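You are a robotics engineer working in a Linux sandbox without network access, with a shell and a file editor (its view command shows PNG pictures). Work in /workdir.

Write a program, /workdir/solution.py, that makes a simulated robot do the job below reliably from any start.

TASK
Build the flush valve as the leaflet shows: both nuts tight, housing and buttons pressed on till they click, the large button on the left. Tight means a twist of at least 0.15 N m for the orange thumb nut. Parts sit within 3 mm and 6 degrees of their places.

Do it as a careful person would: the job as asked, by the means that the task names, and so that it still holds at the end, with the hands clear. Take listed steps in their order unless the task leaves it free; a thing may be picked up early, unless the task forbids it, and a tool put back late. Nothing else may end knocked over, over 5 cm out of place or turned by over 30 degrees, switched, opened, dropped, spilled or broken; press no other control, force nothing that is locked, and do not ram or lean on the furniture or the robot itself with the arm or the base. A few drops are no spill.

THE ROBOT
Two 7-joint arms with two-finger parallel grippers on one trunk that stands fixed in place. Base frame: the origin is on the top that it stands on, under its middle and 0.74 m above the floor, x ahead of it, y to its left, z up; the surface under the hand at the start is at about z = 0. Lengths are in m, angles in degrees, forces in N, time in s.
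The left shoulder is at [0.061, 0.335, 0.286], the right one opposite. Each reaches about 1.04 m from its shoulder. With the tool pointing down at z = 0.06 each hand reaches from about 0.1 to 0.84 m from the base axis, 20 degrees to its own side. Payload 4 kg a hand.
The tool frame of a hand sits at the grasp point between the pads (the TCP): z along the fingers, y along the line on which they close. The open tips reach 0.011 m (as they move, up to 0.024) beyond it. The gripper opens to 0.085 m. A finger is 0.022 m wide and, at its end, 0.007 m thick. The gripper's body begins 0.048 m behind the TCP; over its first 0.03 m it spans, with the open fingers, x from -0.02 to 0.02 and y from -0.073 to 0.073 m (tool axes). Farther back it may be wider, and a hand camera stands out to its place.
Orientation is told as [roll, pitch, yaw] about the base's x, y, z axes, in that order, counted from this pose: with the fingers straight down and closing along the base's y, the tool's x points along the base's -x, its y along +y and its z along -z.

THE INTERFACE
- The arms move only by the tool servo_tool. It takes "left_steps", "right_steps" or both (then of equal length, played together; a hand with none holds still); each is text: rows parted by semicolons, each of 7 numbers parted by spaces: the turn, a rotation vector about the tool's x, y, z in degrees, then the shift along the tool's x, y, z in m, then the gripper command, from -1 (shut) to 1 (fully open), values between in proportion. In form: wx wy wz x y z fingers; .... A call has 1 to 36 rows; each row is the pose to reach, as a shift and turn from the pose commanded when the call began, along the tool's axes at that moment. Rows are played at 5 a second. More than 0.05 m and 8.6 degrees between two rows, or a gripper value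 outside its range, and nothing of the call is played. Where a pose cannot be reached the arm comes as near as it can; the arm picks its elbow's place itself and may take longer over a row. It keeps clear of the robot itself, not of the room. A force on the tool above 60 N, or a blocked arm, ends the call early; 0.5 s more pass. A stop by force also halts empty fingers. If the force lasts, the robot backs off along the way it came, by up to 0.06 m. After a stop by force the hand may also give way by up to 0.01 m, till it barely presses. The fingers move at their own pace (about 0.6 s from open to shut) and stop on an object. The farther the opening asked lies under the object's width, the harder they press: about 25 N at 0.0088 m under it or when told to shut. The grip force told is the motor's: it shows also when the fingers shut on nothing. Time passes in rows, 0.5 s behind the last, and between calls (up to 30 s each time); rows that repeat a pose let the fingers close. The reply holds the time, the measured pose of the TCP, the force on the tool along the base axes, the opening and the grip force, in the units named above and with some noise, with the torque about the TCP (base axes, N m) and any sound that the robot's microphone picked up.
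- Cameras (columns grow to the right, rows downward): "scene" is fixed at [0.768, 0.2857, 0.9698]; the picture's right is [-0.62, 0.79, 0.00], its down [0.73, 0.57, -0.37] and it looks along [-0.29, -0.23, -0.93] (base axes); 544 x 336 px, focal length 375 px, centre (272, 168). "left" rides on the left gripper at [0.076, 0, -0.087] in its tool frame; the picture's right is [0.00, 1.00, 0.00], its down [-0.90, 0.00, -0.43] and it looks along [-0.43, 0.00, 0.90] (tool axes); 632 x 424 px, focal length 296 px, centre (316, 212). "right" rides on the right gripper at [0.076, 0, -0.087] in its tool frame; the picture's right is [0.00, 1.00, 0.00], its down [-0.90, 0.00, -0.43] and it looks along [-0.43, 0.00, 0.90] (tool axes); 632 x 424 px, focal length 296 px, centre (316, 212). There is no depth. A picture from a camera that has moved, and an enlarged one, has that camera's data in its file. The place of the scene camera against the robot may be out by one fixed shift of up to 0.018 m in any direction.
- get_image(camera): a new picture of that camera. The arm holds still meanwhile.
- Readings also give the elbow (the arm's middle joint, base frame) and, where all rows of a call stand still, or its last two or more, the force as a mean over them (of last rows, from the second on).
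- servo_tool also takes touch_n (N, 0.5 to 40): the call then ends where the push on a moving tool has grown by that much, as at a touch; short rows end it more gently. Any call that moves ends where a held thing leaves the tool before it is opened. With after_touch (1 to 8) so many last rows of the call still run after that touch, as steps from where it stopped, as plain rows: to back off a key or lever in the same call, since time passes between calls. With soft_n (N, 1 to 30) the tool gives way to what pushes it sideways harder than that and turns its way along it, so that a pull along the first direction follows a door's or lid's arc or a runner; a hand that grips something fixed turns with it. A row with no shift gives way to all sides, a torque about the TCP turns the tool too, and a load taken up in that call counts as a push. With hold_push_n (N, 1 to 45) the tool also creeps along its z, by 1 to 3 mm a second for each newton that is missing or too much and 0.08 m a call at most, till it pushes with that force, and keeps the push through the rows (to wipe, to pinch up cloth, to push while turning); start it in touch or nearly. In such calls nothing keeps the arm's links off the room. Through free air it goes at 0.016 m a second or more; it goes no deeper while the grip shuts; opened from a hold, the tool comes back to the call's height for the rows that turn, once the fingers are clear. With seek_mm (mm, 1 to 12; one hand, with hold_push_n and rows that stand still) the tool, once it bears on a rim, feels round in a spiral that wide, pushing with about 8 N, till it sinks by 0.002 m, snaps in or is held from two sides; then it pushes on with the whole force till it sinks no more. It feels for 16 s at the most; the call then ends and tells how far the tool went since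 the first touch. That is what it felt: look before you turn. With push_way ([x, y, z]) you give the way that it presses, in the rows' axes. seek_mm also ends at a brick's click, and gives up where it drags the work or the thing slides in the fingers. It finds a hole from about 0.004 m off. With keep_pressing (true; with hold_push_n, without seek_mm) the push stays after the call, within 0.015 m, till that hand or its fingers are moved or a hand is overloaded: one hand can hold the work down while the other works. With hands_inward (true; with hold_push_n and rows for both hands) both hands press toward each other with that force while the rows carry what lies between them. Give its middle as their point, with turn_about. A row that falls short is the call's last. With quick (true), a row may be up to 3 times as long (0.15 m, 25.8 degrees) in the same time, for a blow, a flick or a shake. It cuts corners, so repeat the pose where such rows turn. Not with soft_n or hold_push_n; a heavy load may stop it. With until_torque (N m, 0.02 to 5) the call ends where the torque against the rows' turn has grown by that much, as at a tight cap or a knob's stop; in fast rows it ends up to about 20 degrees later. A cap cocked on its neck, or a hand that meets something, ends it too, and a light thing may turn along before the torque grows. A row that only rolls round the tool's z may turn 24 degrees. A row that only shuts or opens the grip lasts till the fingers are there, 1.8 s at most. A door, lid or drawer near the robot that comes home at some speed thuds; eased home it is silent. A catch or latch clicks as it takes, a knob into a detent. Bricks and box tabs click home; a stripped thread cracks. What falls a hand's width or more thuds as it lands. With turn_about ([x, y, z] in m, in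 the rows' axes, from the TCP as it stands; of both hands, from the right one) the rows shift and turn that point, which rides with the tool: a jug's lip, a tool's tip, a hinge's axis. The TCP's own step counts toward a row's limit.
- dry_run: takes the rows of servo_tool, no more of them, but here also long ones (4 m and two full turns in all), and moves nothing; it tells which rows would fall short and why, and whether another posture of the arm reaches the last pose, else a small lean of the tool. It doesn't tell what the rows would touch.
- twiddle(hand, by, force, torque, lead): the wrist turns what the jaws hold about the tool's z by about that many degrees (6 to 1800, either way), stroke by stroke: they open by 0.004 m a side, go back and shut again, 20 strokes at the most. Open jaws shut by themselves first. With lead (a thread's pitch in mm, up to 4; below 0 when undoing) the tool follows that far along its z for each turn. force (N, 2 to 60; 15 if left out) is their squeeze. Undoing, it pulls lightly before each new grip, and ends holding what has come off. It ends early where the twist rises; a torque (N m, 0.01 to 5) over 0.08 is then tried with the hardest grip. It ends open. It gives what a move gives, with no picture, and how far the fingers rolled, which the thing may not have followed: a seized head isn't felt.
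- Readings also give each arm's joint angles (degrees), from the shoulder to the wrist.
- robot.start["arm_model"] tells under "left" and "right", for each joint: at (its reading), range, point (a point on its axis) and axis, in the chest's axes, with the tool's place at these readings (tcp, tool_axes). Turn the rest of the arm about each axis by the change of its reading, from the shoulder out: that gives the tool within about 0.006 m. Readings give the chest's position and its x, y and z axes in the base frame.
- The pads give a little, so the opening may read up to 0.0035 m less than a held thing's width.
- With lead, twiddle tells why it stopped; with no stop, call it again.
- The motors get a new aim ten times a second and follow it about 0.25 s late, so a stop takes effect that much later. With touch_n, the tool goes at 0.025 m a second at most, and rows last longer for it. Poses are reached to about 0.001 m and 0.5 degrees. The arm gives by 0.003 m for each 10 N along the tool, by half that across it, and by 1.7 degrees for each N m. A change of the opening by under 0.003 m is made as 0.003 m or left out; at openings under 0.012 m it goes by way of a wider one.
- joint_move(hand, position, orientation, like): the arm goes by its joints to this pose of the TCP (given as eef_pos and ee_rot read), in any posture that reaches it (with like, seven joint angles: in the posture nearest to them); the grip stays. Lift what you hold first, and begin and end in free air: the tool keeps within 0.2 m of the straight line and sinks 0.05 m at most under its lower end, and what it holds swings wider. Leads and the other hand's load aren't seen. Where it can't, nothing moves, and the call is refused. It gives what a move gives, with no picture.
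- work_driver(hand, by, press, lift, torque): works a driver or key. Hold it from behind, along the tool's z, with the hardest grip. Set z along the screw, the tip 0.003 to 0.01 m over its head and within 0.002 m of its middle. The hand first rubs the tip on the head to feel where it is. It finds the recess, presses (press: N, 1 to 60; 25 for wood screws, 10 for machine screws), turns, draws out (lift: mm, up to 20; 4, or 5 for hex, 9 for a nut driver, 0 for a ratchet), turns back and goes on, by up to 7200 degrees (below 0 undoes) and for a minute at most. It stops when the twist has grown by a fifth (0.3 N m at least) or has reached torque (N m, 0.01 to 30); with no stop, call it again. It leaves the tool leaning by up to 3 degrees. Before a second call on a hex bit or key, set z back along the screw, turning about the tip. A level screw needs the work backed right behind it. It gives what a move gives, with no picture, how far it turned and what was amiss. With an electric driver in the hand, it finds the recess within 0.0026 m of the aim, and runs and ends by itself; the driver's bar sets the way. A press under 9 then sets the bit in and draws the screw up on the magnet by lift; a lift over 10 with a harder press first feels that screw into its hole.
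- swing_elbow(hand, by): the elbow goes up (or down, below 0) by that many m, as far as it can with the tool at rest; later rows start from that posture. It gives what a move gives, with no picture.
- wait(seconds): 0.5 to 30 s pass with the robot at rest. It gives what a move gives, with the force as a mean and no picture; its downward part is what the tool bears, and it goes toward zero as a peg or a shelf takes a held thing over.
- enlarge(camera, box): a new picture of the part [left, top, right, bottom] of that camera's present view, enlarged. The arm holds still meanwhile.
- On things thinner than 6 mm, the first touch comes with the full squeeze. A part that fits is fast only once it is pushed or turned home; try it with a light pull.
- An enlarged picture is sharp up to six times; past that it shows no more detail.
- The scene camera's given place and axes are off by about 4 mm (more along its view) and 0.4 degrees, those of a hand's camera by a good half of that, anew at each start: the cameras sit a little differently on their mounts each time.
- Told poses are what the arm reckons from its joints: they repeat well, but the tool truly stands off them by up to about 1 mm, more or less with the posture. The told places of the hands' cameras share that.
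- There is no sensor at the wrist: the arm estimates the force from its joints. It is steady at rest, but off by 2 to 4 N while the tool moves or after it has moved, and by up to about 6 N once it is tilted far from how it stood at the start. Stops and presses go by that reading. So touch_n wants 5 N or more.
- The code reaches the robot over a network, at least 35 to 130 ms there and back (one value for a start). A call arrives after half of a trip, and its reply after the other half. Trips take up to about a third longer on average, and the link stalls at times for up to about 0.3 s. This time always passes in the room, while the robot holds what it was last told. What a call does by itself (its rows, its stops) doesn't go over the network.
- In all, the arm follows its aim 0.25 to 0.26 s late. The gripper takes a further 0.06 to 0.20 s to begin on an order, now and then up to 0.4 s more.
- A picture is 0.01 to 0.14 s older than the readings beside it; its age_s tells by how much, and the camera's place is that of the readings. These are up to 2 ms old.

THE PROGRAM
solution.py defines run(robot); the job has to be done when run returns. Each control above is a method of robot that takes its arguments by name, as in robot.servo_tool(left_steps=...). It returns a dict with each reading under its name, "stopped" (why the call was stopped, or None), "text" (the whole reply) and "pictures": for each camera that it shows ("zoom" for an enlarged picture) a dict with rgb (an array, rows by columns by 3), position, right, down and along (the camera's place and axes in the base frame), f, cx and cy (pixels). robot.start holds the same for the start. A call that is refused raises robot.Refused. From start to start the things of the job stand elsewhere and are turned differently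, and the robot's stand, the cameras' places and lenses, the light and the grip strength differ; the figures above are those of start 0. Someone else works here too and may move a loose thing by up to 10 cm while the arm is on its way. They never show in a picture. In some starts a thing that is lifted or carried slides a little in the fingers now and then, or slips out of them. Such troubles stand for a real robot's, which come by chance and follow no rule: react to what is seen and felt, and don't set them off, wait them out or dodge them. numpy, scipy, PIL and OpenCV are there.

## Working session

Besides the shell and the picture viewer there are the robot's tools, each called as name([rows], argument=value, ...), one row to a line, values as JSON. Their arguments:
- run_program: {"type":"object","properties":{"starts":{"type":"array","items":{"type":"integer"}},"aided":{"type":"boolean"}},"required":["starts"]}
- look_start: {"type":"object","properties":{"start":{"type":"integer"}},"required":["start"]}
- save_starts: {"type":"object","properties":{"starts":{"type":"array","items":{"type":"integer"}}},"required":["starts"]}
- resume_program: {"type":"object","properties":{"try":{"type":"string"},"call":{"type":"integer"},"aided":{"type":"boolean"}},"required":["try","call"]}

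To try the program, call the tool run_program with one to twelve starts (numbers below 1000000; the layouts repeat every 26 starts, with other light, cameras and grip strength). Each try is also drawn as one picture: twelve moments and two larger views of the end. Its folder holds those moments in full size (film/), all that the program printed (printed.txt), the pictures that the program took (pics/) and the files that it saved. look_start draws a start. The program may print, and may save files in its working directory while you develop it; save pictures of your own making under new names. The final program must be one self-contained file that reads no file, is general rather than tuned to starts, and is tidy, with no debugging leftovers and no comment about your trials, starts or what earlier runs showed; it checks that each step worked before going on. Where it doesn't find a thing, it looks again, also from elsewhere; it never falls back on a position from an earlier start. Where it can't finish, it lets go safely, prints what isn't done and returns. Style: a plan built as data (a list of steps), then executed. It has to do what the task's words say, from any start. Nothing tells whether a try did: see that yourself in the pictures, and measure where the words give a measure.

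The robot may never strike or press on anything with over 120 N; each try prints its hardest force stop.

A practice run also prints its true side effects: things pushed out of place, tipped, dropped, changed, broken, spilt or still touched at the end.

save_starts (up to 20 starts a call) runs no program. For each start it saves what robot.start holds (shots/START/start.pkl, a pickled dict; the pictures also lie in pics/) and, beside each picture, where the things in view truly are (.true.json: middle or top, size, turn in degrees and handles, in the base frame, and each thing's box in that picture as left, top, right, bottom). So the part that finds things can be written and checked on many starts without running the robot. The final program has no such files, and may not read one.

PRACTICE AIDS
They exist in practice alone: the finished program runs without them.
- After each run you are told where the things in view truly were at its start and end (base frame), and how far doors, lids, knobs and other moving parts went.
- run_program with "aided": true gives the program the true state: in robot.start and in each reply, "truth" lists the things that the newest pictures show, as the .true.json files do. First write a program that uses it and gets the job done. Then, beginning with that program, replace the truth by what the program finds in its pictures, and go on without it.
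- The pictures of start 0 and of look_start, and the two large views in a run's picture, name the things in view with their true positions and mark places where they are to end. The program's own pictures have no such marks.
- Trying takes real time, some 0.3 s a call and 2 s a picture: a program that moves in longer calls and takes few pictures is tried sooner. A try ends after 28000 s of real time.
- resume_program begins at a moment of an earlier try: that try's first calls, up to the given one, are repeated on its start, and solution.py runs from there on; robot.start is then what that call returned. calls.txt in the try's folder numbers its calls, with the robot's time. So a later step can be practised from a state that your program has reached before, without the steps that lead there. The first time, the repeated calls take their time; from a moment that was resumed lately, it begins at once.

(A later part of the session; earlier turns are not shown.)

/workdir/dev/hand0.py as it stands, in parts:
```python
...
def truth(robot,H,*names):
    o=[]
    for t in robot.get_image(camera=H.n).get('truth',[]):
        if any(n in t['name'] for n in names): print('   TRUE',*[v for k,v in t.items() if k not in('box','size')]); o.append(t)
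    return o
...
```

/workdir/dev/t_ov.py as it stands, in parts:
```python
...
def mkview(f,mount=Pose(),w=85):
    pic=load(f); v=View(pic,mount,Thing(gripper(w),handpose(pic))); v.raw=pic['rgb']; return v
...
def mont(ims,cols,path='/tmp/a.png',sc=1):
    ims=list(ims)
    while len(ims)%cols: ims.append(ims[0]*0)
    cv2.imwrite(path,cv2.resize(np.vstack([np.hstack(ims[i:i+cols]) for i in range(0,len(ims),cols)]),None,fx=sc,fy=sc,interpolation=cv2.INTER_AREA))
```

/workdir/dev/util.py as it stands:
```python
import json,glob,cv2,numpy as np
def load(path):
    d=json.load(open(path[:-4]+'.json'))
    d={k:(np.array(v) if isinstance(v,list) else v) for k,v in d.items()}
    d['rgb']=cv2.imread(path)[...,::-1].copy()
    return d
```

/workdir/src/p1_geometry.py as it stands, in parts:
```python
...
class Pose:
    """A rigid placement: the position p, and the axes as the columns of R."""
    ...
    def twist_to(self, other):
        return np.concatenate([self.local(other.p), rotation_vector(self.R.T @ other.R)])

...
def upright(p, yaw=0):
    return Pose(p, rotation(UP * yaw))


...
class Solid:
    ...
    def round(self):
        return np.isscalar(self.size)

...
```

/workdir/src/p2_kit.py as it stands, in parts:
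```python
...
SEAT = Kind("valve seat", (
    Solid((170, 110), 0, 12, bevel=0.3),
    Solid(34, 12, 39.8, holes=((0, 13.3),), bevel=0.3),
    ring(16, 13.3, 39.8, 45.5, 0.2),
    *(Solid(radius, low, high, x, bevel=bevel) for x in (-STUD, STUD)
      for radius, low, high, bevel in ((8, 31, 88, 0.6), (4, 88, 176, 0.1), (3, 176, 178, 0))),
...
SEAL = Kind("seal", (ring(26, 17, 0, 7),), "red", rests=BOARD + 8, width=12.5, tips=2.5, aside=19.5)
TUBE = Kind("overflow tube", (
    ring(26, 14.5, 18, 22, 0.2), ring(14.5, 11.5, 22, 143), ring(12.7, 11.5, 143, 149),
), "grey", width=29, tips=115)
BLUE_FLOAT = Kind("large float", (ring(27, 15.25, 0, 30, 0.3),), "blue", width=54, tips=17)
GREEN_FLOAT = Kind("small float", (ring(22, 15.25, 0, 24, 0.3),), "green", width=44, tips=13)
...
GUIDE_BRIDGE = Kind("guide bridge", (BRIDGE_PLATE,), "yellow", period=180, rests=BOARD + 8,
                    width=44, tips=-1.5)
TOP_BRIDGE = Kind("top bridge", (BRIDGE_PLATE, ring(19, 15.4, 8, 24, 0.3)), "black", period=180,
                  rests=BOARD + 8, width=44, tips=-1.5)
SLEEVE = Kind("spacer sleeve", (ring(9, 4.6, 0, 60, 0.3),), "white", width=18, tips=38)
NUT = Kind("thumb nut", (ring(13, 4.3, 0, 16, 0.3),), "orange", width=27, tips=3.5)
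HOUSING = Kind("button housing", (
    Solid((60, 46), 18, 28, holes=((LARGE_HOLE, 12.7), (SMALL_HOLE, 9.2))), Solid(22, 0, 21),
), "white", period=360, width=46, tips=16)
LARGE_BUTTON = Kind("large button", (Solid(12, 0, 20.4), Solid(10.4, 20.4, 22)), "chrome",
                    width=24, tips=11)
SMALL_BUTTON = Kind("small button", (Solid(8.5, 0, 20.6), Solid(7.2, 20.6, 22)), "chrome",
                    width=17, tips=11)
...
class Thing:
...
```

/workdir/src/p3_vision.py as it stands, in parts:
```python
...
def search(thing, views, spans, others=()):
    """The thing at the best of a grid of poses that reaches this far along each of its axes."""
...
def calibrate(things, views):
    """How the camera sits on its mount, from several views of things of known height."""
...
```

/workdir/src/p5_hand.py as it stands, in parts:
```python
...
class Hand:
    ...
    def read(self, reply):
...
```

View /tmp/a.png

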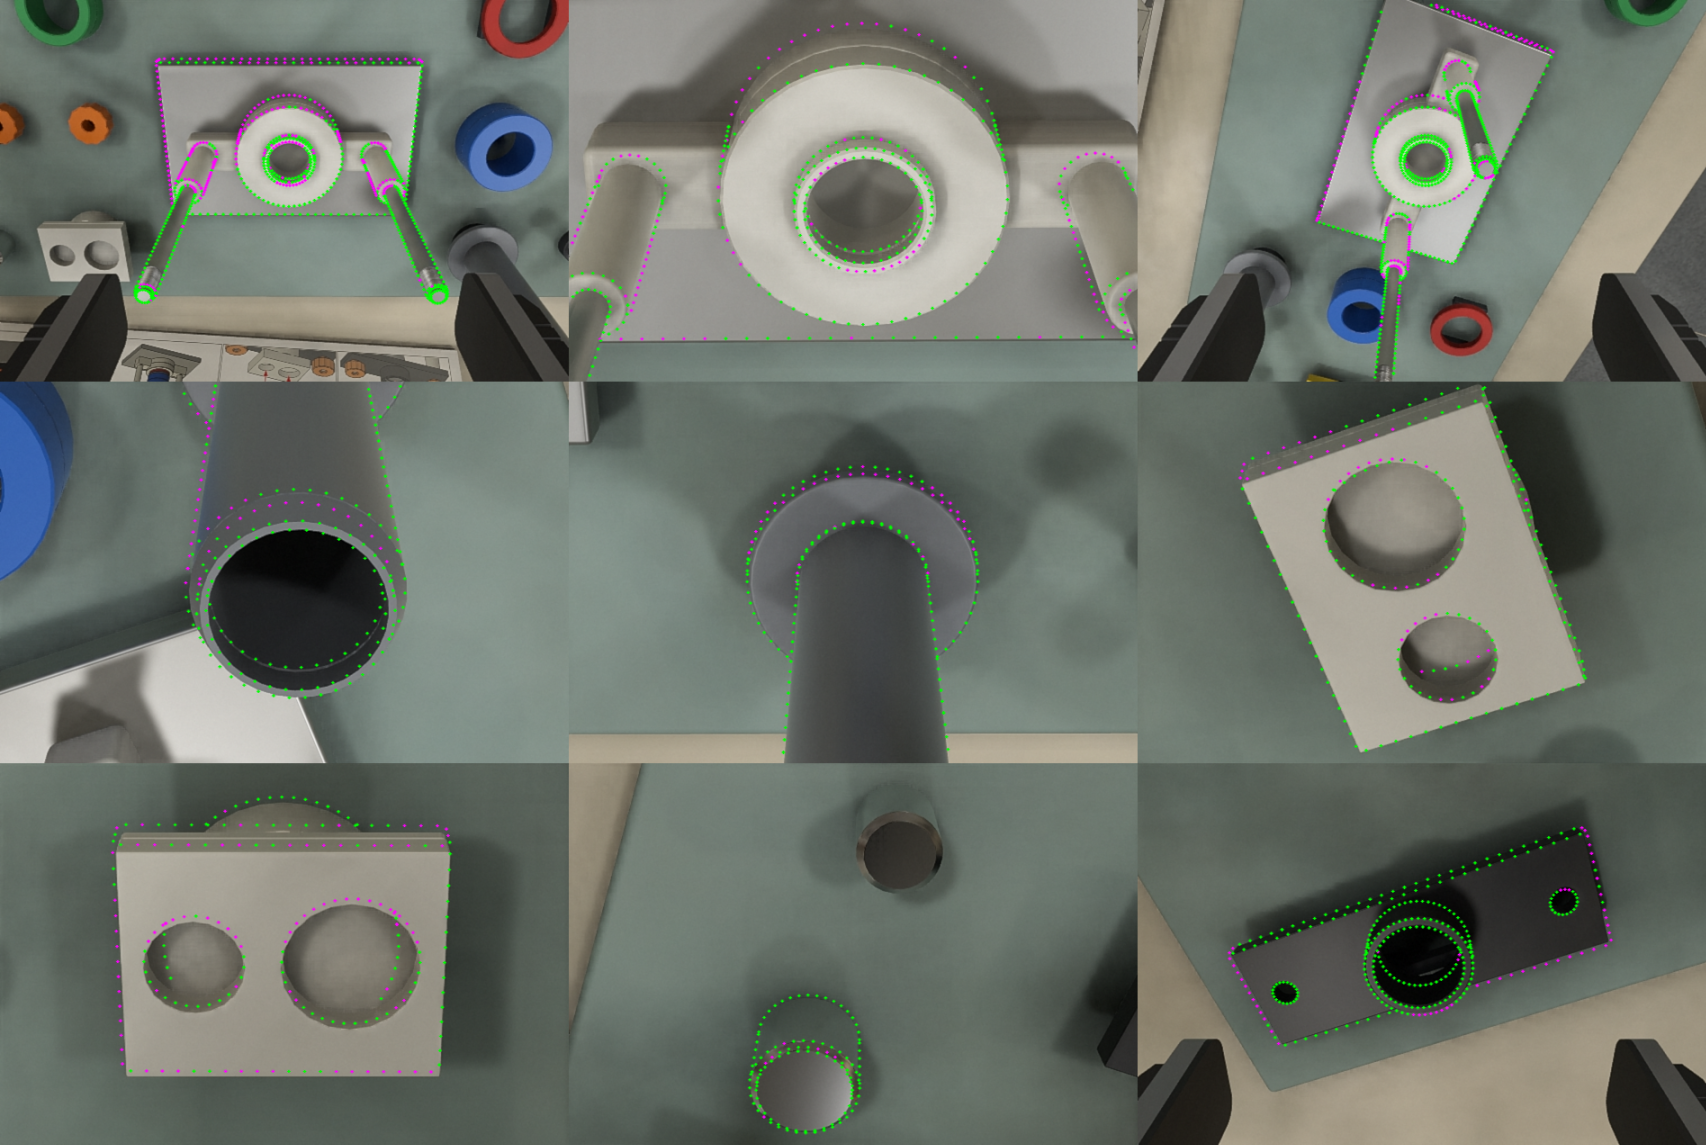

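run_program(starts=[40,41,42,43,44,45,46,47], aided=true)

```text
start 40: the program ran to its end; ended at 67 s after 37 calls; force stops 0; side effects: none; picture: runs/019_start40/film.png
truly, at the start (base frame, m): red valve seal middle [0.545, -0.18, 0.022], turned 90.0 degrees; grey overflow tube middle [0.375, -0.18, 0.085], turned 90.0 degrees; large blue float middle [0.46, -0.18, 0.025], turned 90.0 degrees; small green float middle [0.55, 0.105, 0.022], turned 90.0 degrees; yellow guide bridge middle [0.505, -0.297, 0.022], turned 180.0 degrees; black top bridge middle [0.505, 0.24, 0.03], turned -180.0 degrees; white spacer sleeve middle [0.375, -0.26, 0.04], turned 90.0 degrees; white spacer sleeve middle [0.375, -0.325, 0.04], turned 90.0 degrees; orange thumb nut middle [0.475, 0.1, 0.018], turned 90.0 degrees; orange thumb nut middle [0.475, 0.162, 0.018], turned 90.0 degrees; white button housing middle [0.38, 0.115, 0.024], turned 90.0 degrees; large chrome button middle [0.375, 0.193, 0.021], turned 90.0 degrees; small chrome button middle [0.375, 0.251, 0.021], turned 90.0 degrees; valve seat middle [0.46, -0.035, 0.099], turned 90.0 degrees; flush valve kit board middle [0.46, -0.035, 0.012], turned 90.0 degrees; valve leaflet middle [0.179, 0.054, 0.133], turned 87.0 degrees
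truly, at the end (base frame, m): red valve seal middle [0.545, -0.18, 0.022], turned 90.0 degrees; grey overflow tube middle [0.375, -0.18, 0.085], turned 90.0 degrees; large blue float middle [0.46, -0.18, 0.025], turned 90.0 degrees; small green float middle [0.55, 0.105, 0.022], turned 90.0 degrees; yellow guide bridge middle [0.505, -0.297, 0.022], turned 180.0 degrees; black top bridge middle [0.505, 0.24, 0.03], turned -180.0 degrees; white spacer sleeve middle [0.375, -0.26, 0.04], turned 90.0 degrees; white spacer sleeve middle [0.375, -0.325, 0.04], turned 90.0 degrees; orange thumb nut middle [0.475, 0.1, 0.018], turned 90.0 degrees; orange thumb nut middle [0.475, 0.162, 0.018], turned 90.0 degrees; white button housing middle [0.38, 0.115, 0.024], turned 90.0 degrees; large chrome button middle [0.375, 0.193, 0.021], turned 90.0 degrees; small chrome button middle [0.375, 0.251, 0.021], turned 90.0 degrees; orange towel middle [0.258, 0.42, 0.023], its own corners [[0.282, 0.464, 0.003], [0.149, 0.535, 0.011], [0.145, 0.469, 0.025], [0.395, 0.408, 0.003]], 26% lying open; teal work t-shirt middle [0.239, -0.494, 0.046], its own corners (two of the hem, then the upper outer ends) [[0.196, -0.592, 0.002], [0.215, -0.56, 0.001], [0.279, -0.59, 0.031], [0.264, -0.59, 0.004]], the middle of its top edge [0.261, -0.435, 0.079], 12% lying open; bathroom cleaner spray middle [0.387, -0.772, 0.25], turned -8.0 degrees
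left [484.5 130.7 350. ] -180 206.5
left [459.2  -8.8 290.1] 90 139.9
left [433.1 -34.9 289.6] 180 225.9
left [459.5 -60.6 289.7] -90 308.1
left [453.6 125.  259.3] 180 207.8
left [453.7 254.6 260. ] 180 190.2
left [460.1 188.8 259.8] -90 284.2
right [ 483.6 -129.3  349.7] -180 152.1
right [459.8  -9.1 289.1] 90 54.2
right [434.5 -35.2 290.2] -180 137.7
right [459.3 -61.3 289.9] -90 224.9
right [ 454.4 -195.3  259.6] 180 158.4
right [ 453.7 -325.3  259.7] 180 178.6
right [ 460.  -258.3  259.2] 90 82.2

start 41: the program ran to its end; ended at 64 s after 36 calls; force stops 0; side effects: none; picture: runs/019_start41/film.png
truly, at the start (base frame, m): red valve seal middle [0.545, -0.18, 0.022], turned 90.0 degrees; grey overflow tube middle [0.375, -0.18, 0.085], turned 90.0 degrees; large blue float middle [0.46, -0.18, 0.025], turned 90.0 degrees; small green float middle [0.55, 0.105, 0.022], turned 90.0 degrees; yellow guide bridge middle [0.505, -0.297, 0.022], turned 180.0 degrees; black top bridge middle [0.505, 0.24, 0.03], turned 180.0 degrees; white spacer sleeve middle [0.375, -0.26, 0.04], turned 90.0 degrees; white spacer sleeve middle [0.375, -0.325, 0.04], turned 90.0 degrees; orange thumb nut middle [0.475, 0.1, 0.018], turned 90.0 degrees; orange thumb nut middle [0.475, 0.162, 0.018], turned 90.0 degrees; white button housing middle [0.38, 0.115, 0.024], turned 90.0 degrees; large chrome button middle [0.375, 0.193, 0.021], turned 90.0 degrees; small chrome button middle [0.375, 0.251, 0.021], turned 90.0 degrees; valve seat middle [0.46, -0.035, 0.099], turned 90.0 degrees; valve leaflet middle [0.197, 0.003, 0.133], turned 87.0 degrees; flush valve kit board middle [0.46, -0.035, 0.012], turned 90.0 degrees
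truly, at the end (base frame, m): red valve seal middle [0.545, -0.18, 0.022], turned 90.0 degrees; grey overflow tube middle [0.375, -0.18, 0.085], turned 90.0 degrees; large blue float middle [0.46, -0.18, 0.025], turned 90.0 degrees; small green float middle [0.55, 0.105, 0.022], turned 90.0 degrees; yellow guide bridge middle [0.505, -0.297, 0.022], turned 180.0 degrees; black top bridge middle [0.505, 0.24, 0.03], turned 180.0 degrees; white spacer sleeve middle [0.375, -0.26, 0.04], turned 90.0 degrees; white spacer sleeve middle [0.375, -0.325, 0.04], turned 90.0 degrees; orange thumb nut middle [0.475, 0.1, 0.018], turned 90.0 degrees; orange thumb nut middle [0.475, 0.162, 0.018], turned 90.0 degrees; white button housing middle [0.38, 0.115, 0.024], turned 90.0 degrees; large chrome button middle [0.375, 0.193, 0.021], turned 90.0 degrees; small chrome button middle [0.375, 0.251, 0.021], turned 90.0 degrees; orange towel middle [0.258, 0.419, 0.023], its own corners [[0.282, 0.464, 0.003], [0.149, 0.535, 0.011], [0.145, 0.469, 0.025], [0.395, 0.408, 0.003]], 26% lying open; teal work t-shirt middle [0.239, -0.494, 0.046], its own corners (two of the hem, then the upper outer ends) [[0.196, -0.592, 0.002], [0.214, -0.56, 0.001], [0.279, -0.59, 0.031], [0.264, -0.59, 0.004]], the middle of its top edge [0.261, -0.435, 0.079], 12% lying open; bathroom cleaner spray middle [0.387, -0.772, 0.25], turned -8.0 degrees
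left [483.5 130.7 349.7] 180 207.6
left [459.7  -8.5 290. ] 90 141.3
left [433.8 -34.5 290.3] -180 227.0
left [460.1 -60.9 290.4] -90 309.3
left [453.8 124.1 259.7] -180 209.1
left [453.9 255.5 260.4] -180 190.8
left [460.1 188.9 260.1] -90 285.3
right [ 484.4 -130.6  350. ] -180 143.2
right [460.3  -9.7 290.2] 90 45.19999999999999
right [433.5 -34.3 289.8] -180 127.9
right [460.4 -60.3 289.5] -90 211.4
right [ 453.6 -195.6  260.1] 180 147.6
right [ 453.5 -325.7  260.1] -180 167.9
right [ 460.4 -258.4  260.3] 90 73.1

start 42: the program ran to its end; ended at 62 s after 36 calls; force stops 0; side effects: none; picture: runs/019_start42/film.png
truly, at the start (base frame, m): red valve seal middle [0.545, -0.08, 0.022], turned 90.0 degrees; grey overflow tube middle [0.375, -0.08, 0.085], turned 90.0 degrees; large blue float middle [0.46, -0.08, 0.025], turned 90.0 degrees; small green float middle [0.55, 0.205, 0.022], turned 90.0 degrees; yellow guide bridge middle [0.505, -0.197, 0.022], turned 180.0 degrees; black top bridge middle [0.505, 0.34, 0.03], turned 180.0 degrees; white spacer sleeve middle [0.375, -0.16, 0.04], turned 90.0 degrees; white spacer sleeve middle [0.375, -0.225, 0.04], turned 90.0 degrees; orange thumb nut middle [0.475, 0.2, 0.018], turned 90.0 degrees; orange thumb nut middle [0.475, 0.262, 0.018], turned 90.0 degrees; white button housing middle [0.38, 0.215, 0.024], turned 90.0 degrees; large chrome button middle [0.375, 0.293, 0.021], turned 90.0 degrees; small chrome button middle [0.375, 0.351, 0.021], turned 90.0 degrees; valve leaflet middle [0.18, 0.009, 0.133], turned 85.0 degrees; valve seat middle [0.46, 0.065, 0.099], turned 90.0 degrees; flush valve kit board middle [0.46, 0.065, 0.012], turned 90.0 degrees
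truly, at the end (base frame, m): red valve seal middle [0.545, -0.08, 0.022], turned 90.0 degrees; grey overflow tube middle [0.375, -0.08, 0.085], turned 90.0 degrees; large blue float middle [0.46, -0.08, 0.025], turned 90.0 degrees; small green float middle [0.55, 0.205, 0.022], turned 90.0 degrees; yellow guide bridge middle [0.505, -0.197, 0.022], turned 180.0 degrees; black top bridge middle [0.505, 0.34, 0.03], turned 180.0 degrees; white spacer sleeve middle [0.375, -0.16, 0.04], turned 90.0 degrees; white spacer sleeve middle [0.375, -0.225, 0.04], turned 90.0 degrees; orange thumb nut middle [0.475, 0.2, 0.018], turned 90.0 degrees; orange thumb nut middle [0.475, 0.262, 0.018], turned 90.0 degrees; white button housing middle [0.38, 0.215, 0.024], turned 90.0 degrees; large chrome button middle [0.375, 0.293, 0.021], turned 90.0 degrees; small chrome button middle [0.375, 0.351, 0.021], turned 90.0 degrees; bathroom cleaner spray middle [0.387, -0.672, 0.25], turned -8.0 degrees; sanitiser spray middle [0.258, -0.681, 0.25], turned -5.0 degrees; teal work t-shirt middle [0.239, -0.394, 0.046], its own corners (two of the hem, then the upper outer ends) [[0.196, -0.492, 0.002], [0.214, -0.46, 0.001], [0.279, -0.49, 0.031], [0.264, -0.49, 0.004]], the middle of its top edge [0.261, -0.335, 0.079], 12% lying open
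left [483.7 129.8 349.1] -180 217.4
left [460.5  91.4 290. ] 90 145.0
left [433.8  65.5 289.2] -180 228.2
left [459.2  38.7 290. ] -90 311.1
left [454.4 225.1 259.6] 180 205.9
left [453.1 355.4 260. ] -180 185.1
left [460.  289.1 259.8] -90 280.5
right [ 483.7 -129.3  349.9] -180 162.8
right [459.3  91.3 290.4] 90 57.599999999999994
right [433.4  64.3 289.8] 180 140.9
right [459.9  39.1 290.1] -90 227.5
right [453.9 -94.8 260.3] 180 157.5
right [ 453.7 -225.2  259.8] -180 173.1
right [ 459.6 -158.4  259. ] 90 82.2

start 43: the program ran to its end; ended at 64 s after 37 calls; force stops 0; side effects: none; picture: runs/019_start43/film.png
truly, at the start (base frame, m): red valve seal middle [0.545, -0.18, 0.022], turned 90.0 degrees; grey overflow tube middle [0.375, -0.18, 0.085], turned 90.0 degrees; large blue float middle [0.46, -0.18, 0.025], turned 90.0 degrees; small green float middle [0.55, 0.105, 0.022], turned 90.0 degrees; yellow guide bridge middle [0.505, -0.297, 0.022], turned 180.0 degrees; black top bridge middle [0.505, 0.24, 0.03], turned -180.0 degrees; white spacer sleeve middle [0.375, -0.26, 0.04], turned 90.0 degrees; white spacer sleeve middle [0.375, -0.325, 0.04], turned 90.0 degrees; orange thumb nut middle [0.475, 0.1, 0.018], turned 90.0 degrees; orange thumb nut middle [0.475, 0.162, 0.018], turned 90.0 degrees; white button housing middle [0.38, 0.115, 0.024], turned 90.0 degrees; large chrome button middle [0.375, 0.193, 0.021], turned 90.0 degrees; small chrome button middle [0.375, 0.251, 0.021], turned 90.0 degrees; valve seat middle [0.46, -0.035, 0.099], turned 90.0 degrees; flush valve kit board middle [0.46, -0.035, 0.012], turned 90.0 degrees; valve leaflet middle [0.179, -0.006, 0.133], turned 96.0 degrees
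truly, at the end (base frame, m): red valve seal middle [0.545, -0.18, 0.022], turned 90.0 degrees; grey overflow tube middle [0.375, -0.18, 0.085], turned 90.0 degrees; large blue float middle [0.46, -0.18, 0.025], turned 90.0 degrees; small green float middle [0.55, 0.105, 0.022], turned 90.0 degrees; yellow guide bridge middle [0.505, -0.297, 0.022], turned 180.0 degrees; black top bridge middle [0.505, 0.24, 0.03], turned -180.0 degrees; white spacer sleeve middle [0.375, -0.26, 0.04], turned 90.0 degrees; white spacer sleeve middle [0.375, -0.325, 0.04], turned 90.0 degrees; orange thumb nut middle [0.475, 0.1, 0.018], turned 90.0 degrees; orange thumb nut middle [0.475, 0.162, 0.018], turned 90.0 degrees; white button housing middle [0.38, 0.115, 0.024], turned 90.0 degrees; large chrome button middle [0.375, 0.193, 0.021], turned 90.0 degrees; small chrome button middle [0.375, 0.251, 0.021], turned 90.0 degrees; orange towel middle [0.258, 0.42, 0.023], its own corners [[0.282, 0.464, 0.003], [0.149, 0.535, 0.011], [0.145, 0.469, 0.025], [0.395, 0.408, 0.003]], 26% lying open; teal work t-shirt middle [0.239, -0.494, 0.046], its own corners (two of the hem, then the upper outer ends) [[0.196, -0.592, 0.002], [0.215, -0.56, 0.001], [0.279, -0.59, 0.031], [0.264, -0.59, 0.004]], the middle of its top edge [0.261, -0.435, 0.079], 12% lying open; bathroom cleaner spray middle [0.387, -0.772, 0.25], turned -8.0 degrees
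left [483.7 131.  350.1] -180 208.1
left [460.1  -8.2 289.6] 90 141.4
left [433.6 -34.6 289. ] -180 227.5
left [460.2 -61.1 289.2] -90 309.7
left [454.1 125.3 259.3] 180 209.1
left [453.9 255.  259.6] -180 191.2
left [459.8 188.1 259.7] -90 285.5
right [ 484.1 -129.3  350. ] 180 148.4
right [459.   -8.8 289.5] 90 51.0
right [433.8 -35.6 289.9] -180 134.0
right [459.3 -61.  290.2] -90 220.4
right [ 453.5 -195.1  259.3] 180 154.5
right [ 453.7 -325.8  260.5] -180 175.3
right [ 459.8 -259.   259.7] 90 78.8

start 44: the program ran to its end; ended at 60 s after 36 calls; force stops 0; side effects: none; picture: runs/019_start44/film.png
truly, at the start (base frame, m): red valve seal middle [0.545, -0.18, 0.022], turned 90.0 degrees; grey overflow tube middle [0.375, -0.18, 0.085], turned 90.0 degrees; large blue float middle [0.46, -0.18, 0.025], turned 90.0 degrees; small green float middle [0.55, 0.105, 0.022], turned 90.0 degrees; yellow guide bridge middle [0.505, -0.297, 0.022], turned 180.0 degrees; black top bridge middle [0.505, 0.24, 0.03], turned 180.0 degrees; white spacer sleeve middle [0.375, -0.26, 0.04], turned 90.0 degrees; white spacer sleeve middle [0.375, -0.325, 0.04], turned 90.0 degrees; orange thumb nut middle [0.475, 0.1, 0.018], turned 90.0 degrees; orange thumb nut middle [0.475, 0.162, 0.018], turned 90.0 degrees; white button housing middle [0.38, 0.115, 0.024], turned 90.0 degrees; large chrome button middle [0.375, 0.193, 0.021], turned 90.0 degrees; small chrome button middle [0.375, 0.251, 0.021], turned 90.0 degrees; valve seat middle [0.46, -0.035, 0.099], turned 90.0 degrees; flush valve kit board middle [0.46, -0.035, 0.012], turned 90.0 degrees; valve leaflet middle [0.159, -0.004, 0.133], turned 91.0 degrees
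truly, at the end (base frame, m): red valve seal middle [0.545, -0.18, 0.022], turned 90.0 degrees; grey overflow tube middle [0.375, -0.18, 0.085], turned 90.0 degrees; large blue float middle [0.46, -0.18, 0.025], turned 90.0 degrees; small green float middle [0.55, 0.105, 0.022], turned 90.0 degrees; yellow guide bridge middle [0.505, -0.297, 0.022], turned 180.0 degrees; black top bridge middle [0.505, 0.24, 0.03], turned 180.0 degrees; white spacer sleeve middle [0.375, -0.26, 0.04], turned 90.0 degrees; white spacer sleeve middle [0.375, -0.325, 0.04], turned 90.0 degrees; orange thumb nut middle [0.475, 0.1, 0.018], turned 90.0 degrees; orange thumb nut middle [0.475, 0.162, 0.018], turned 90.0 degrees; white button housing middle [0.38, 0.115, 0.024], turned 90.0 degrees; large chrome button middle [0.375, 0.193, 0.021], turned 90.0 degrees; small chrome button middle [0.375, 0.251, 0.021], turned 90.0 degrees; orange towel middle [0.258, 0.419, 0.023], its own corners [[0.282, 0.464, 0.003], [0.149, 0.535, 0.011], [0.145, 0.469, 0.025], [0.395, 0.408, 0.003]], 26% lying open; teal work t-shirt middle [0.239, -0.494, 0.046], its own corners (two of the hem, then the upper outer ends) [[0.196, -0.592, 0.002], [0.214, -0.56, 0.001], [0.279, -0.59, 0.031], [0.264, -0.59, 0.004]], the middle of its top edge [0.261, -0.435, 0.079], 12% lying open; bathroom cleaner spray middle [0.387, -0.772, 0.25], turned -8.0 degrees
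left [484.  129.6 349.4] 180 212.2
left [459.8  -9.6 289.4] 90 147.2
left [433.8 -34.7 290. ] -180 231.9
left [459.6 -61.3 290.2] -90 314.0
left [454.5 125.4 260.1] 180 214.2
left [453.9 255.7 259.3] -180 195.4
left [460.3 189.  259.9] -90 289.6
right [ 483.5 -129.3  349.6] -180 149.8
right [459.7  -9.1 289.5] 90 51.69999999999999
right [433.8 -34.9 289.6] -180 135.0
right [460.1 -61.7 290.3] -90 220.4
right [ 454.4 -195.4  259.2] 180 155.6
right [ 453.9 -325.2  260.1] -180 176.1
right [ 459.8 -259.2  259.3] 90 79.2

start 45: the program ran to its end; ended at 62 s after 36 calls; force stops 0; side effects: none; picture: runs/019_start45/film.png
truly, at the start (base frame, m): red valve seal middle [0.545, -0.08, 0.022], turned 90.0 degrees; grey overflow tube middle [0.375, -0.08, 0.085], turned 90.0 degrees; large blue float middle [0.46, -0.08, 0.025], turned 90.0 degrees; small green float middle [0.55, 0.205, 0.022], turned 90.0 degrees; yellow guide bridge middle [0.505, -0.197, 0.022], turned 180.0 degrees; black top bridge middle [0.505, 0.34, 0.03], turned 180.0 degrees; white spacer sleeve middle [0.375, -0.16, 0.04], turned 90.0 degrees; white spacer sleeve middle [0.375, -0.225, 0.04], turned 90.0 degrees; orange thumb nut middle [0.475, 0.2, 0.018], turned 90.0 degrees; orange thumb nut middle [0.475, 0.262, 0.018], turned 90.0 degrees; white button housing middle [0.38, 0.215, 0.024], turned 90.0 degrees; large chrome button middle [0.375, 0.293, 0.021], turned 90.0 degrees; small chrome button middle [0.375, 0.351, 0.021], turned 90.0 degrees; valve leaflet middle [0.172, -0.007, 0.133], turned 93.0 degrees; valve seat middle [0.46, 0.065, 0.099], turned 90.0 degrees; flush valve kit board middle [0.46, 0.065, 0.012], turned 90.0 degrees
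truly, at the end (base frame, m): red valve seal middle [0.545, -0.08, 0.022], turned 90.0 degrees; grey overflow tube middle [0.375, -0.08, 0.085], turned 90.0 degrees; large blue float middle [0.46, -0.08, 0.025], turned 90.0 degrees; small green float middle [0.55, 0.205, 0.022], turned 90.0 degrees; yellow guide bridge middle [0.505, -0.197, 0.022], turned 180.0 degrees; black top bridge middle [0.505, 0.34, 0.03], turned 180.0 degrees; white spacer sleeve middle [0.375, -0.16, 0.04], turned 90.0 degrees; white spacer sleeve middle [0.375, -0.225, 0.04], turned 90.0 degrees; orange thumb nut middle [0.475, 0.2, 0.018], turned 90.0 degrees; orange thumb nut middle [0.475, 0.262, 0.018], turned 90.0 degrees; white button housing middle [0.38, 0.215, 0.024], turned 90.0 degrees; large chrome button middle [0.375, 0.293, 0.021], turned 90.0 degrees; small chrome button middle [0.375, 0.351, 0.021], turned 90.0 degrees; bathroom cleaner spray middle [0.387, -0.672, 0.25], turned -8.0 degrees; sanitiser spray middle [0.258, -0.681, 0.25], turned -5.0 degrees; teal work t-shirt middle [0.239, -0.394, 0.046], its own corners (two of the hem, then the upper outer ends) [[0.196, -0.492, 0.002], [0.214, -0.46, 0.001], [0.279, -0.49, 0.031], [0.264, -0.49, 0.004]], the middle of its top edge [0.261, -0.335, 0.079], 12% lying open
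left [484.8 130.7 351.2] -180 202.3
left [460.2  91.3 289.9] 90 125.1
left [433.6  64.5 290.2] 180 213.3
left [459.5  38.6 289.8] -90 296.8
left [454.  224.8 259.7] 180 191.2
left [454.5 355.9 259.7] 180 171.5
left [460.  289.2 260.2] -90 266.5
right [ 484.  -130.7  350.1] -180 162.5
right [459.8  90.6 289.8] 90 57.900000000000006
right [434.8  65.  290.2] 180 141.4
right [460.5  39.5 290.1] -90 227.7
right [454.  -94.8 260.2] 180 157.9
right [ 454.2 -224.6  260.5] 180 172.7
right [ 460.5 -158.9  260.4] 90 82.6

start 46: the program ran to its end; ended at 66 s after 36 calls; force stops 0; side effects: none; picture: runs/019_start46/film.png
truly, at the start (base frame, m): red valve seal middle [0.545, -0.18, 0.022], turned 90.0 degrees; grey overflow tube middle [0.375, -0.18, 0.085], turned 90.0 degrees; large blue float middle [0.46, -0.18, 0.025], turned 90.0 degrees; small green float middle [0.55, 0.105, 0.022], turned 90.0 degrees; yellow guide bridge middle [0.505, -0.297, 0.022], turned 180.0 degrees; black top bridge middle [0.505, 0.24, 0.03], turned 180.0 degrees; white spacer sleeve middle [0.375, -0.26, 0.04], turned 90.0 degrees; white spacer sleeve middle [0.375, -0.325, 0.04], turned 90.0 degrees; orange thumb nut middle [0.475, 0.1, 0.018], turned 90.0 degrees; orange thumb nut middle [0.475, 0.162, 0.018], turned 90.0 degrees; white button housing middle [0.38, 0.115, 0.024], turned 90.0 degrees; large chrome button middle [0.375, 0.193, 0.021], turned 90.0 degrees; small chrome button middle [0.375, 0.251, 0.021], turned 90.0 degrees; valve seat middle [0.46, -0.035, 0.099], turned 90.0 degrees; flush valve kit board middle [0.46, -0.035, 0.012], turned 90.0 degrees; valve leaflet middle [0.2, -0.026, 0.133], turned 92.0 degrees
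truly, at the end (base frame, m): red valve seal middle [0.545, -0.18, 0.022], turned 90.0 degrees; grey overflow tube middle [0.375, -0.18, 0.085], turned 90.0 degrees; large blue float middle [0.46, -0.18, 0.025], turned 90.0 degrees; small green float middle [0.55, 0.105, 0.022], turned 90.0 degrees; yellow guide bridge middle [0.505, -0.297, 0.022], turned 180.0 degrees; black top bridge middle [0.505, 0.24, 0.03], turned 180.0 degrees; white spacer sleeve middle [0.375, -0.26, 0.04], turned 90.0 degrees; white spacer sleeve middle [0.375, -0.325, 0.04], turned 90.0 degrees; orange thumb nut middle [0.475, 0.1, 0.018], turned 90.0 degrees; orange thumb nut middle [0.475, 0.162, 0.018], turned 90.0 degrees; white button housing middle [0.38, 0.115, 0.024], turned 90.0 degrees; large chrome button middle [0.375, 0.193, 0.021], turned 90.0 degrees; small chrome button middle [0.375, 0.251, 0.021], turned 90.0 degrees; orange towel middle [0.258, 0.419, 0.023], its own corners [[0.282, 0.464, 0.003], [0.149, 0.535, 0.011], [0.145, 0.469, 0.025], [0.395, 0.408, 0.003]], 26% lying open; teal work t-shirt middle [0.239, -0.494, 0.046], its own corners (two of the hem, then the upper outer ends) [[0.196, -0.592, 0.002], [0.214, -0.56, 0.001], [0.279, -0.59, 0.031], [0.264, -0.59, 0.004]], the middle of its top edge [0.261, -0.435, 0.079], 12% lying open; bathroom cleaner spray middle [0.387, -0.772, 0.25], turned -8.0 degrees
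left [483.1 130.9 350.3] 180 207.4
left [459.9  -9.2 291.1] 90 140.9
left [433.7 -35.  289.3] 180 226.5
left [459.7 -61.3 289.8] -90 309.1
left [453.  124.6 260.2] 180 208.7
left [454.  255.7 260.2] 180 190.5
left [460.1 188.6 259.8] -90 285.1
right [ 483.8 -129.1  350.1] 180 146.7
right [459.7  -8.9 289.7] 90 49.30000000000001
right [433.3 -35.1 290. ] -180 132.2
right [460.  -61.3 289.6] -90 217.5
right [ 453.4 -194.9  259.8] 180 152.3
right [ 454.3 -324.1  259.5] -180 172.9
right [ 460.7 -258.6  259.8] 90 77.1

start 47: the program ran to its end; ended at 63 s after 36 calls; force stops 0; side effects: none; picture: runs/019_start47/film.png
truly, at the start (base frame, m): red valve seal middle [0.545, -0.18, 0.022], turned 90.0 degrees; grey overflow tube middle [0.375, -0.18, 0.085], turned 90.0 degrees; large blue float middle [0.46, -0.18, 0.025], turned 90.0 degrees; small green float middle [0.55, 0.105, 0.022], turned 90.0 degrees; yellow guide bridge middle [0.505, -0.297, 0.022], turned 180.0 degrees; black top bridge middle [0.505, 0.24, 0.03], turned 180.0 degrees; white spacer sleeve middle [0.375, -0.26, 0.04], turned 90.0 degrees; white spacer sleeve middle [0.375, -0.325, 0.04], turned 90.0 degrees; orange thumb nut middle [0.475, 0.1, 0.018], turned 90.0 degrees; orange thumb nut middle [0.475, 0.162, 0.018], turned 90.0 degrees; white button housing middle [0.38, 0.115, 0.024], turned 90.0 degrees; large chrome button middle [0.375, 0.193, 0.021], turned 90.0 degrees; small chrome button middle [0.375, 0.251, 0.021], turned 90.0 degrees; valve seat middle [0.46, -0.035, 0.099], turned 90.0 degrees; valve leaflet middle [0.18, 0.001, 0.133], turned 92.0 degrees; orange towel middle [0.258, 0.419, 0.023], its own corners [[0.282, 0.464, 0.003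], [0.149, 0.535, 0.011], [0.145, 0.469, 0.025], [0.395, 0.408, 0.003]], 26% lying open
truly, at the end (base frame, m): red valve seal middle [0.545, -0.18, 0.022], turned 90.0 degrees; grey overflow tube middle [0.375, -0.18, 0.085], turned 90.0 degrees; large blue float middle [0.46, -0.18, 0.025], turned 90.0 degrees; small green float middle [0.55, 0.105, 0.022], turned 90.0 degrees; yellow guide bridge middle [0.505, -0.297, 0.022], turned 180.0 degrees; black top bridge middle [0.505, 0.24, 0.03], turned 180.0 degrees; white spacer sleeve middle [0.375, -0.26, 0.04], turned 90.0 degrees; white spacer sleeve middle [0.375, -0.325, 0.04], turned 90.0 degrees; orange thumb nut middle [0.475, 0.1, 0.018], turned 90.0 degrees; orange thumb nut middle [0.475, 0.162, 0.018], turned 90.0 degrees; white button housing middle [0.38, 0.115, 0.024], turned 90.0 degrees; large chrome button middle [0.375, 0.193, 0.021], turned 90.0 degrees; small chrome button middle [0.375, 0.251, 0.021], turned 90.0 degrees; orange towel middle [0.258, 0.419, 0.023], its own corners [[0.282, 0.464, 0.003], [0.149, 0.535, 0.011], [0.145, 0.469, 0.025], [0.395, 0.408, 0.003]], 26% lying open; teal work t-shirt middle [0.239, -0.494, 0.046], its own corners (two of the hem, then the upper outer ends) [[0.196, -0.592, 0.002], [0.214, -0.56, 0.001], [0.279, -0.59, 0.031], [0.264, -0.59, 0.004]], the middle of its top edge [0.261, -0.435, 0.079], 12% lying open; bathroom cleaner spray middle [0.387, -0.772, 0.25], turned -8.0 degrees
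left [483.2 129.7 349.3] -180 208.1
left [459.7  -9.5 290.4] 90 141.5
left [433.6 -35.4 289.5] -180 227.6
left [459.9 -60.8 289.1] -90 309.3
left [454.2 124.9 260. ] -180 209.0
left [453.4 256.  259.9] -180 190.8
left [459.7 189.3 259.8] -90 285.3
right [ 483.1 -130.8  351.1] -180 143.2
right [459.9  -8.5 290.6] 90 45.69999999999999
right [433.9 -35.5 289.9] -180 128.0
right [459.3 -61.  289.5] -90 211.4
right [ 453.7 -195.3  260.3] -180 147.9
right [ 454.6 -323.3  259.7] -180 167.6
right [ 459.6 -258.4  259.7] 90 73.7
```

```bash
cd /workdir; cat >> dev/t_ov.py <<'EOF'
import json
NAMES={'valve seat':SEAT,'seal':SEAL,'overflow':TUBE,'blue':BLUE_FLOAT,'green':GREEN_FLOAT,'yellow':GUIDE_BRIDGE,'black top':TOP_BRIDGE,'sleeve':SLEEVE,'nut':NUT,'housing':HOUSING,'large chrome':LARGE_BUTTON,'small chrome':SMALL_BUTTON}
def truths(T):
    return [Thing(k,upright((t['centre'][0]*1e3,t['centre'][1]*1e3,t['foot_top_z'][0]*1e3),t['yaw'])) for t in T for n,k in NAMES.items() if n in t['name']]
def survey(s,h):
    F=[f for f in sorted(glob.glob(f'runs/019_start{s}/pics/*.png')) if '/000_' not in f][7*h:7*h+7]
    return [mkview(f) for f in F],truths(json.load(open(f'runs/019_start{s}/truth.json')))
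EOF
cat > /tmp/x.py <<'EOF'
exec(open('dev/t_ov.py').read())
M={}; ims=[]
for s in range(40,48):
  for h in (0,1):
    V,T=survey(s,h); seat=[t for t in T if t.kind is SEAT][0]; t0=time.time()
    t=Thing(SEAT,seat.pose); t=search(t,V[1:4],(6,6,0,0,0,0))
    m=calibrate([t],V[:4]); a=Pose().twist_to(m); e=t.pose.p-seat.pose.p
    T2=[Thing(x.kind,x.pose) for x in T]; m2=calibrate(T2,V)
    E=np.array([b.pose.p-c.pose.p for b,c in zip(T2,T) if (c.pose.p[1]>seat.pose.p[1])==(h==0) or c is seat])
    print(s,h,a,e[:2],Pose().twist_to(m2)-a,E.mean(0)[:2],E.std(0)[:2],round(V[0].grain,1),round(time.time()-t0))
    M[s,h]=(m2.p,m2.R,[(x.pose.p,x.pose.R) for x in T2])
    if h==0: ims.append(V[4].raw[...,::-1])
pickle.dump(M,open('dev/m19.pkl','wb')); mont(ims,4,sc=.7)
EOF
python3 /tmp/x.py
```

```text
40 0 [ 2.16  1.62  0.8   0.24  0.19 -0.14] [0.86 0.08] [ 0.12 -0.24 -1.28 -0.12 -0.   -0.06] [0.73 0.14] [0.15 0.15] 1.0 7
40 1 [-0.2   3.29 -2.39  0.78 -0.12 -0.6 ] [-0.13  2.42] [-0.1  -4.24 -7.07 -0.7  -0.23  0.85] [ 0.04 -0.48] [0.26 0.25] 1.0 6
41 0 [ 0.24  1.03  3.48  0.4  -0.04 -0.05] [0.59 0.37] [-0.26 -2.15 -0.98 -0.39  0.06 -0.04] [0.56 0.37] [0.16 0.11] 0.9 6
41 1 [-1.87  1.16 -1.84  0.18 -0.09 -0.06] [0.02 0.68] [-0.25 -1.64 -1.5  -0.33  0.02  0.07] [0.02 0.52] [0.24 0.19] 0.8 7
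42 0 [-2.07  3.68 -2.43  0.31  0.24  0.15] [-0.06  0.01] [-0.29 -2.08 -0.75 -0.34  0.05  0.01] [-0.08  0.05] [0.07 0.11] 1.4 8
42 1 [-1.04  1.21  2.6   0.4  -0.02  0.4 ] [-0.11 -0.26] [ 0.21 -1.85 -1.11 -0.35 -0.02 -0.05] [-0.29 -0.22] [0.16 0.15] 0.7 8
43 0 [ 0.52  1.54  6.66  0.25 -0.06 -0.11] [-0.19  0.56] [ 0.17 -1.5  -0.98 -0.31 -0.02  0.01] [-0.56  0.37] [0.22 0.14] 0.8 7
43 1 [ 0.16 -0.29  4.07  0.41 -0.2  -0.07] [-1.52 -0.02] [-0.87  0.02 -1.15 -0.1   0.11  0.14] [-1.6  0.2] [0.19 0.18] 1.0 7
44 0 [-0.13  1.65  0.92  0.46 -0.19  0.12] [-0.31  0.15] [-0.15 -2.29 -0.57 -0.4   0.07 -0.1 ] [-0.49 -0.02] [0.18 0.1 ] 0.8 7
44 1 [-1.03  2.8  -0.89  0.42  0.17 -0.19] [ 0.18 -0.25] [-0.29 -1.66 -1.36 -0.36  0.03  0.04] [ 0.04 -0.38] [0.16 0.11] 0.8 7
45 0 [ 0.86  2.51 -1.53  0.47 -0.19  0.12] [-0.36  0.24] [-0.34 -2.24 -0.61 -0.39  0.1  -0.14] [-0.18  0.33] [0.14 0.13] 1.0 7
45 1 [-3.06  0.79 -0.06  0.33  0.14 -0.17] [-0.47 -0.14] [ 0.06 -2.43 -1.15 -0.42 -0.03  0.1 ] [-0.72 -0.34] [0.26 0.18] 0.8 7
46 0 [-1.18  1.32  1.64  0.54 -0.3   0.27] [-0.93 -0.17] [-0.28 -1.91 -0.81 -0.37  0.08 -0.07] [-0.69 -0.37] [0.12 0.17] 0.8 7
46 1 [0.27 3.29 2.56 0.19 0.1  0.03] [-0.33 -0.06] [ 0.3  -2.42 -0.74 -0.43 -0.07  0.07] [-0.18 -0.11] [0.18 0.13] 0.8 5
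47 0 [0.79 1.74 1.73 0.37 0.05 0.22] [ 0.12 -0.2 ] [ 0.85 -1.31 -1.1  -0.29 -0.07 -0.06] [ 0.14 -0.26] [0.13 0.12] 1.2 7
47 1 [ 0.07  1.76 -0.44  0.21  0.13 -0.39] [-0.15 -0.03] [ 0.53 -1.59 -0.86 -0.32 -0.12  0.16] [-0.21 -0.12] [0.12 0.15] 0.9 7
```

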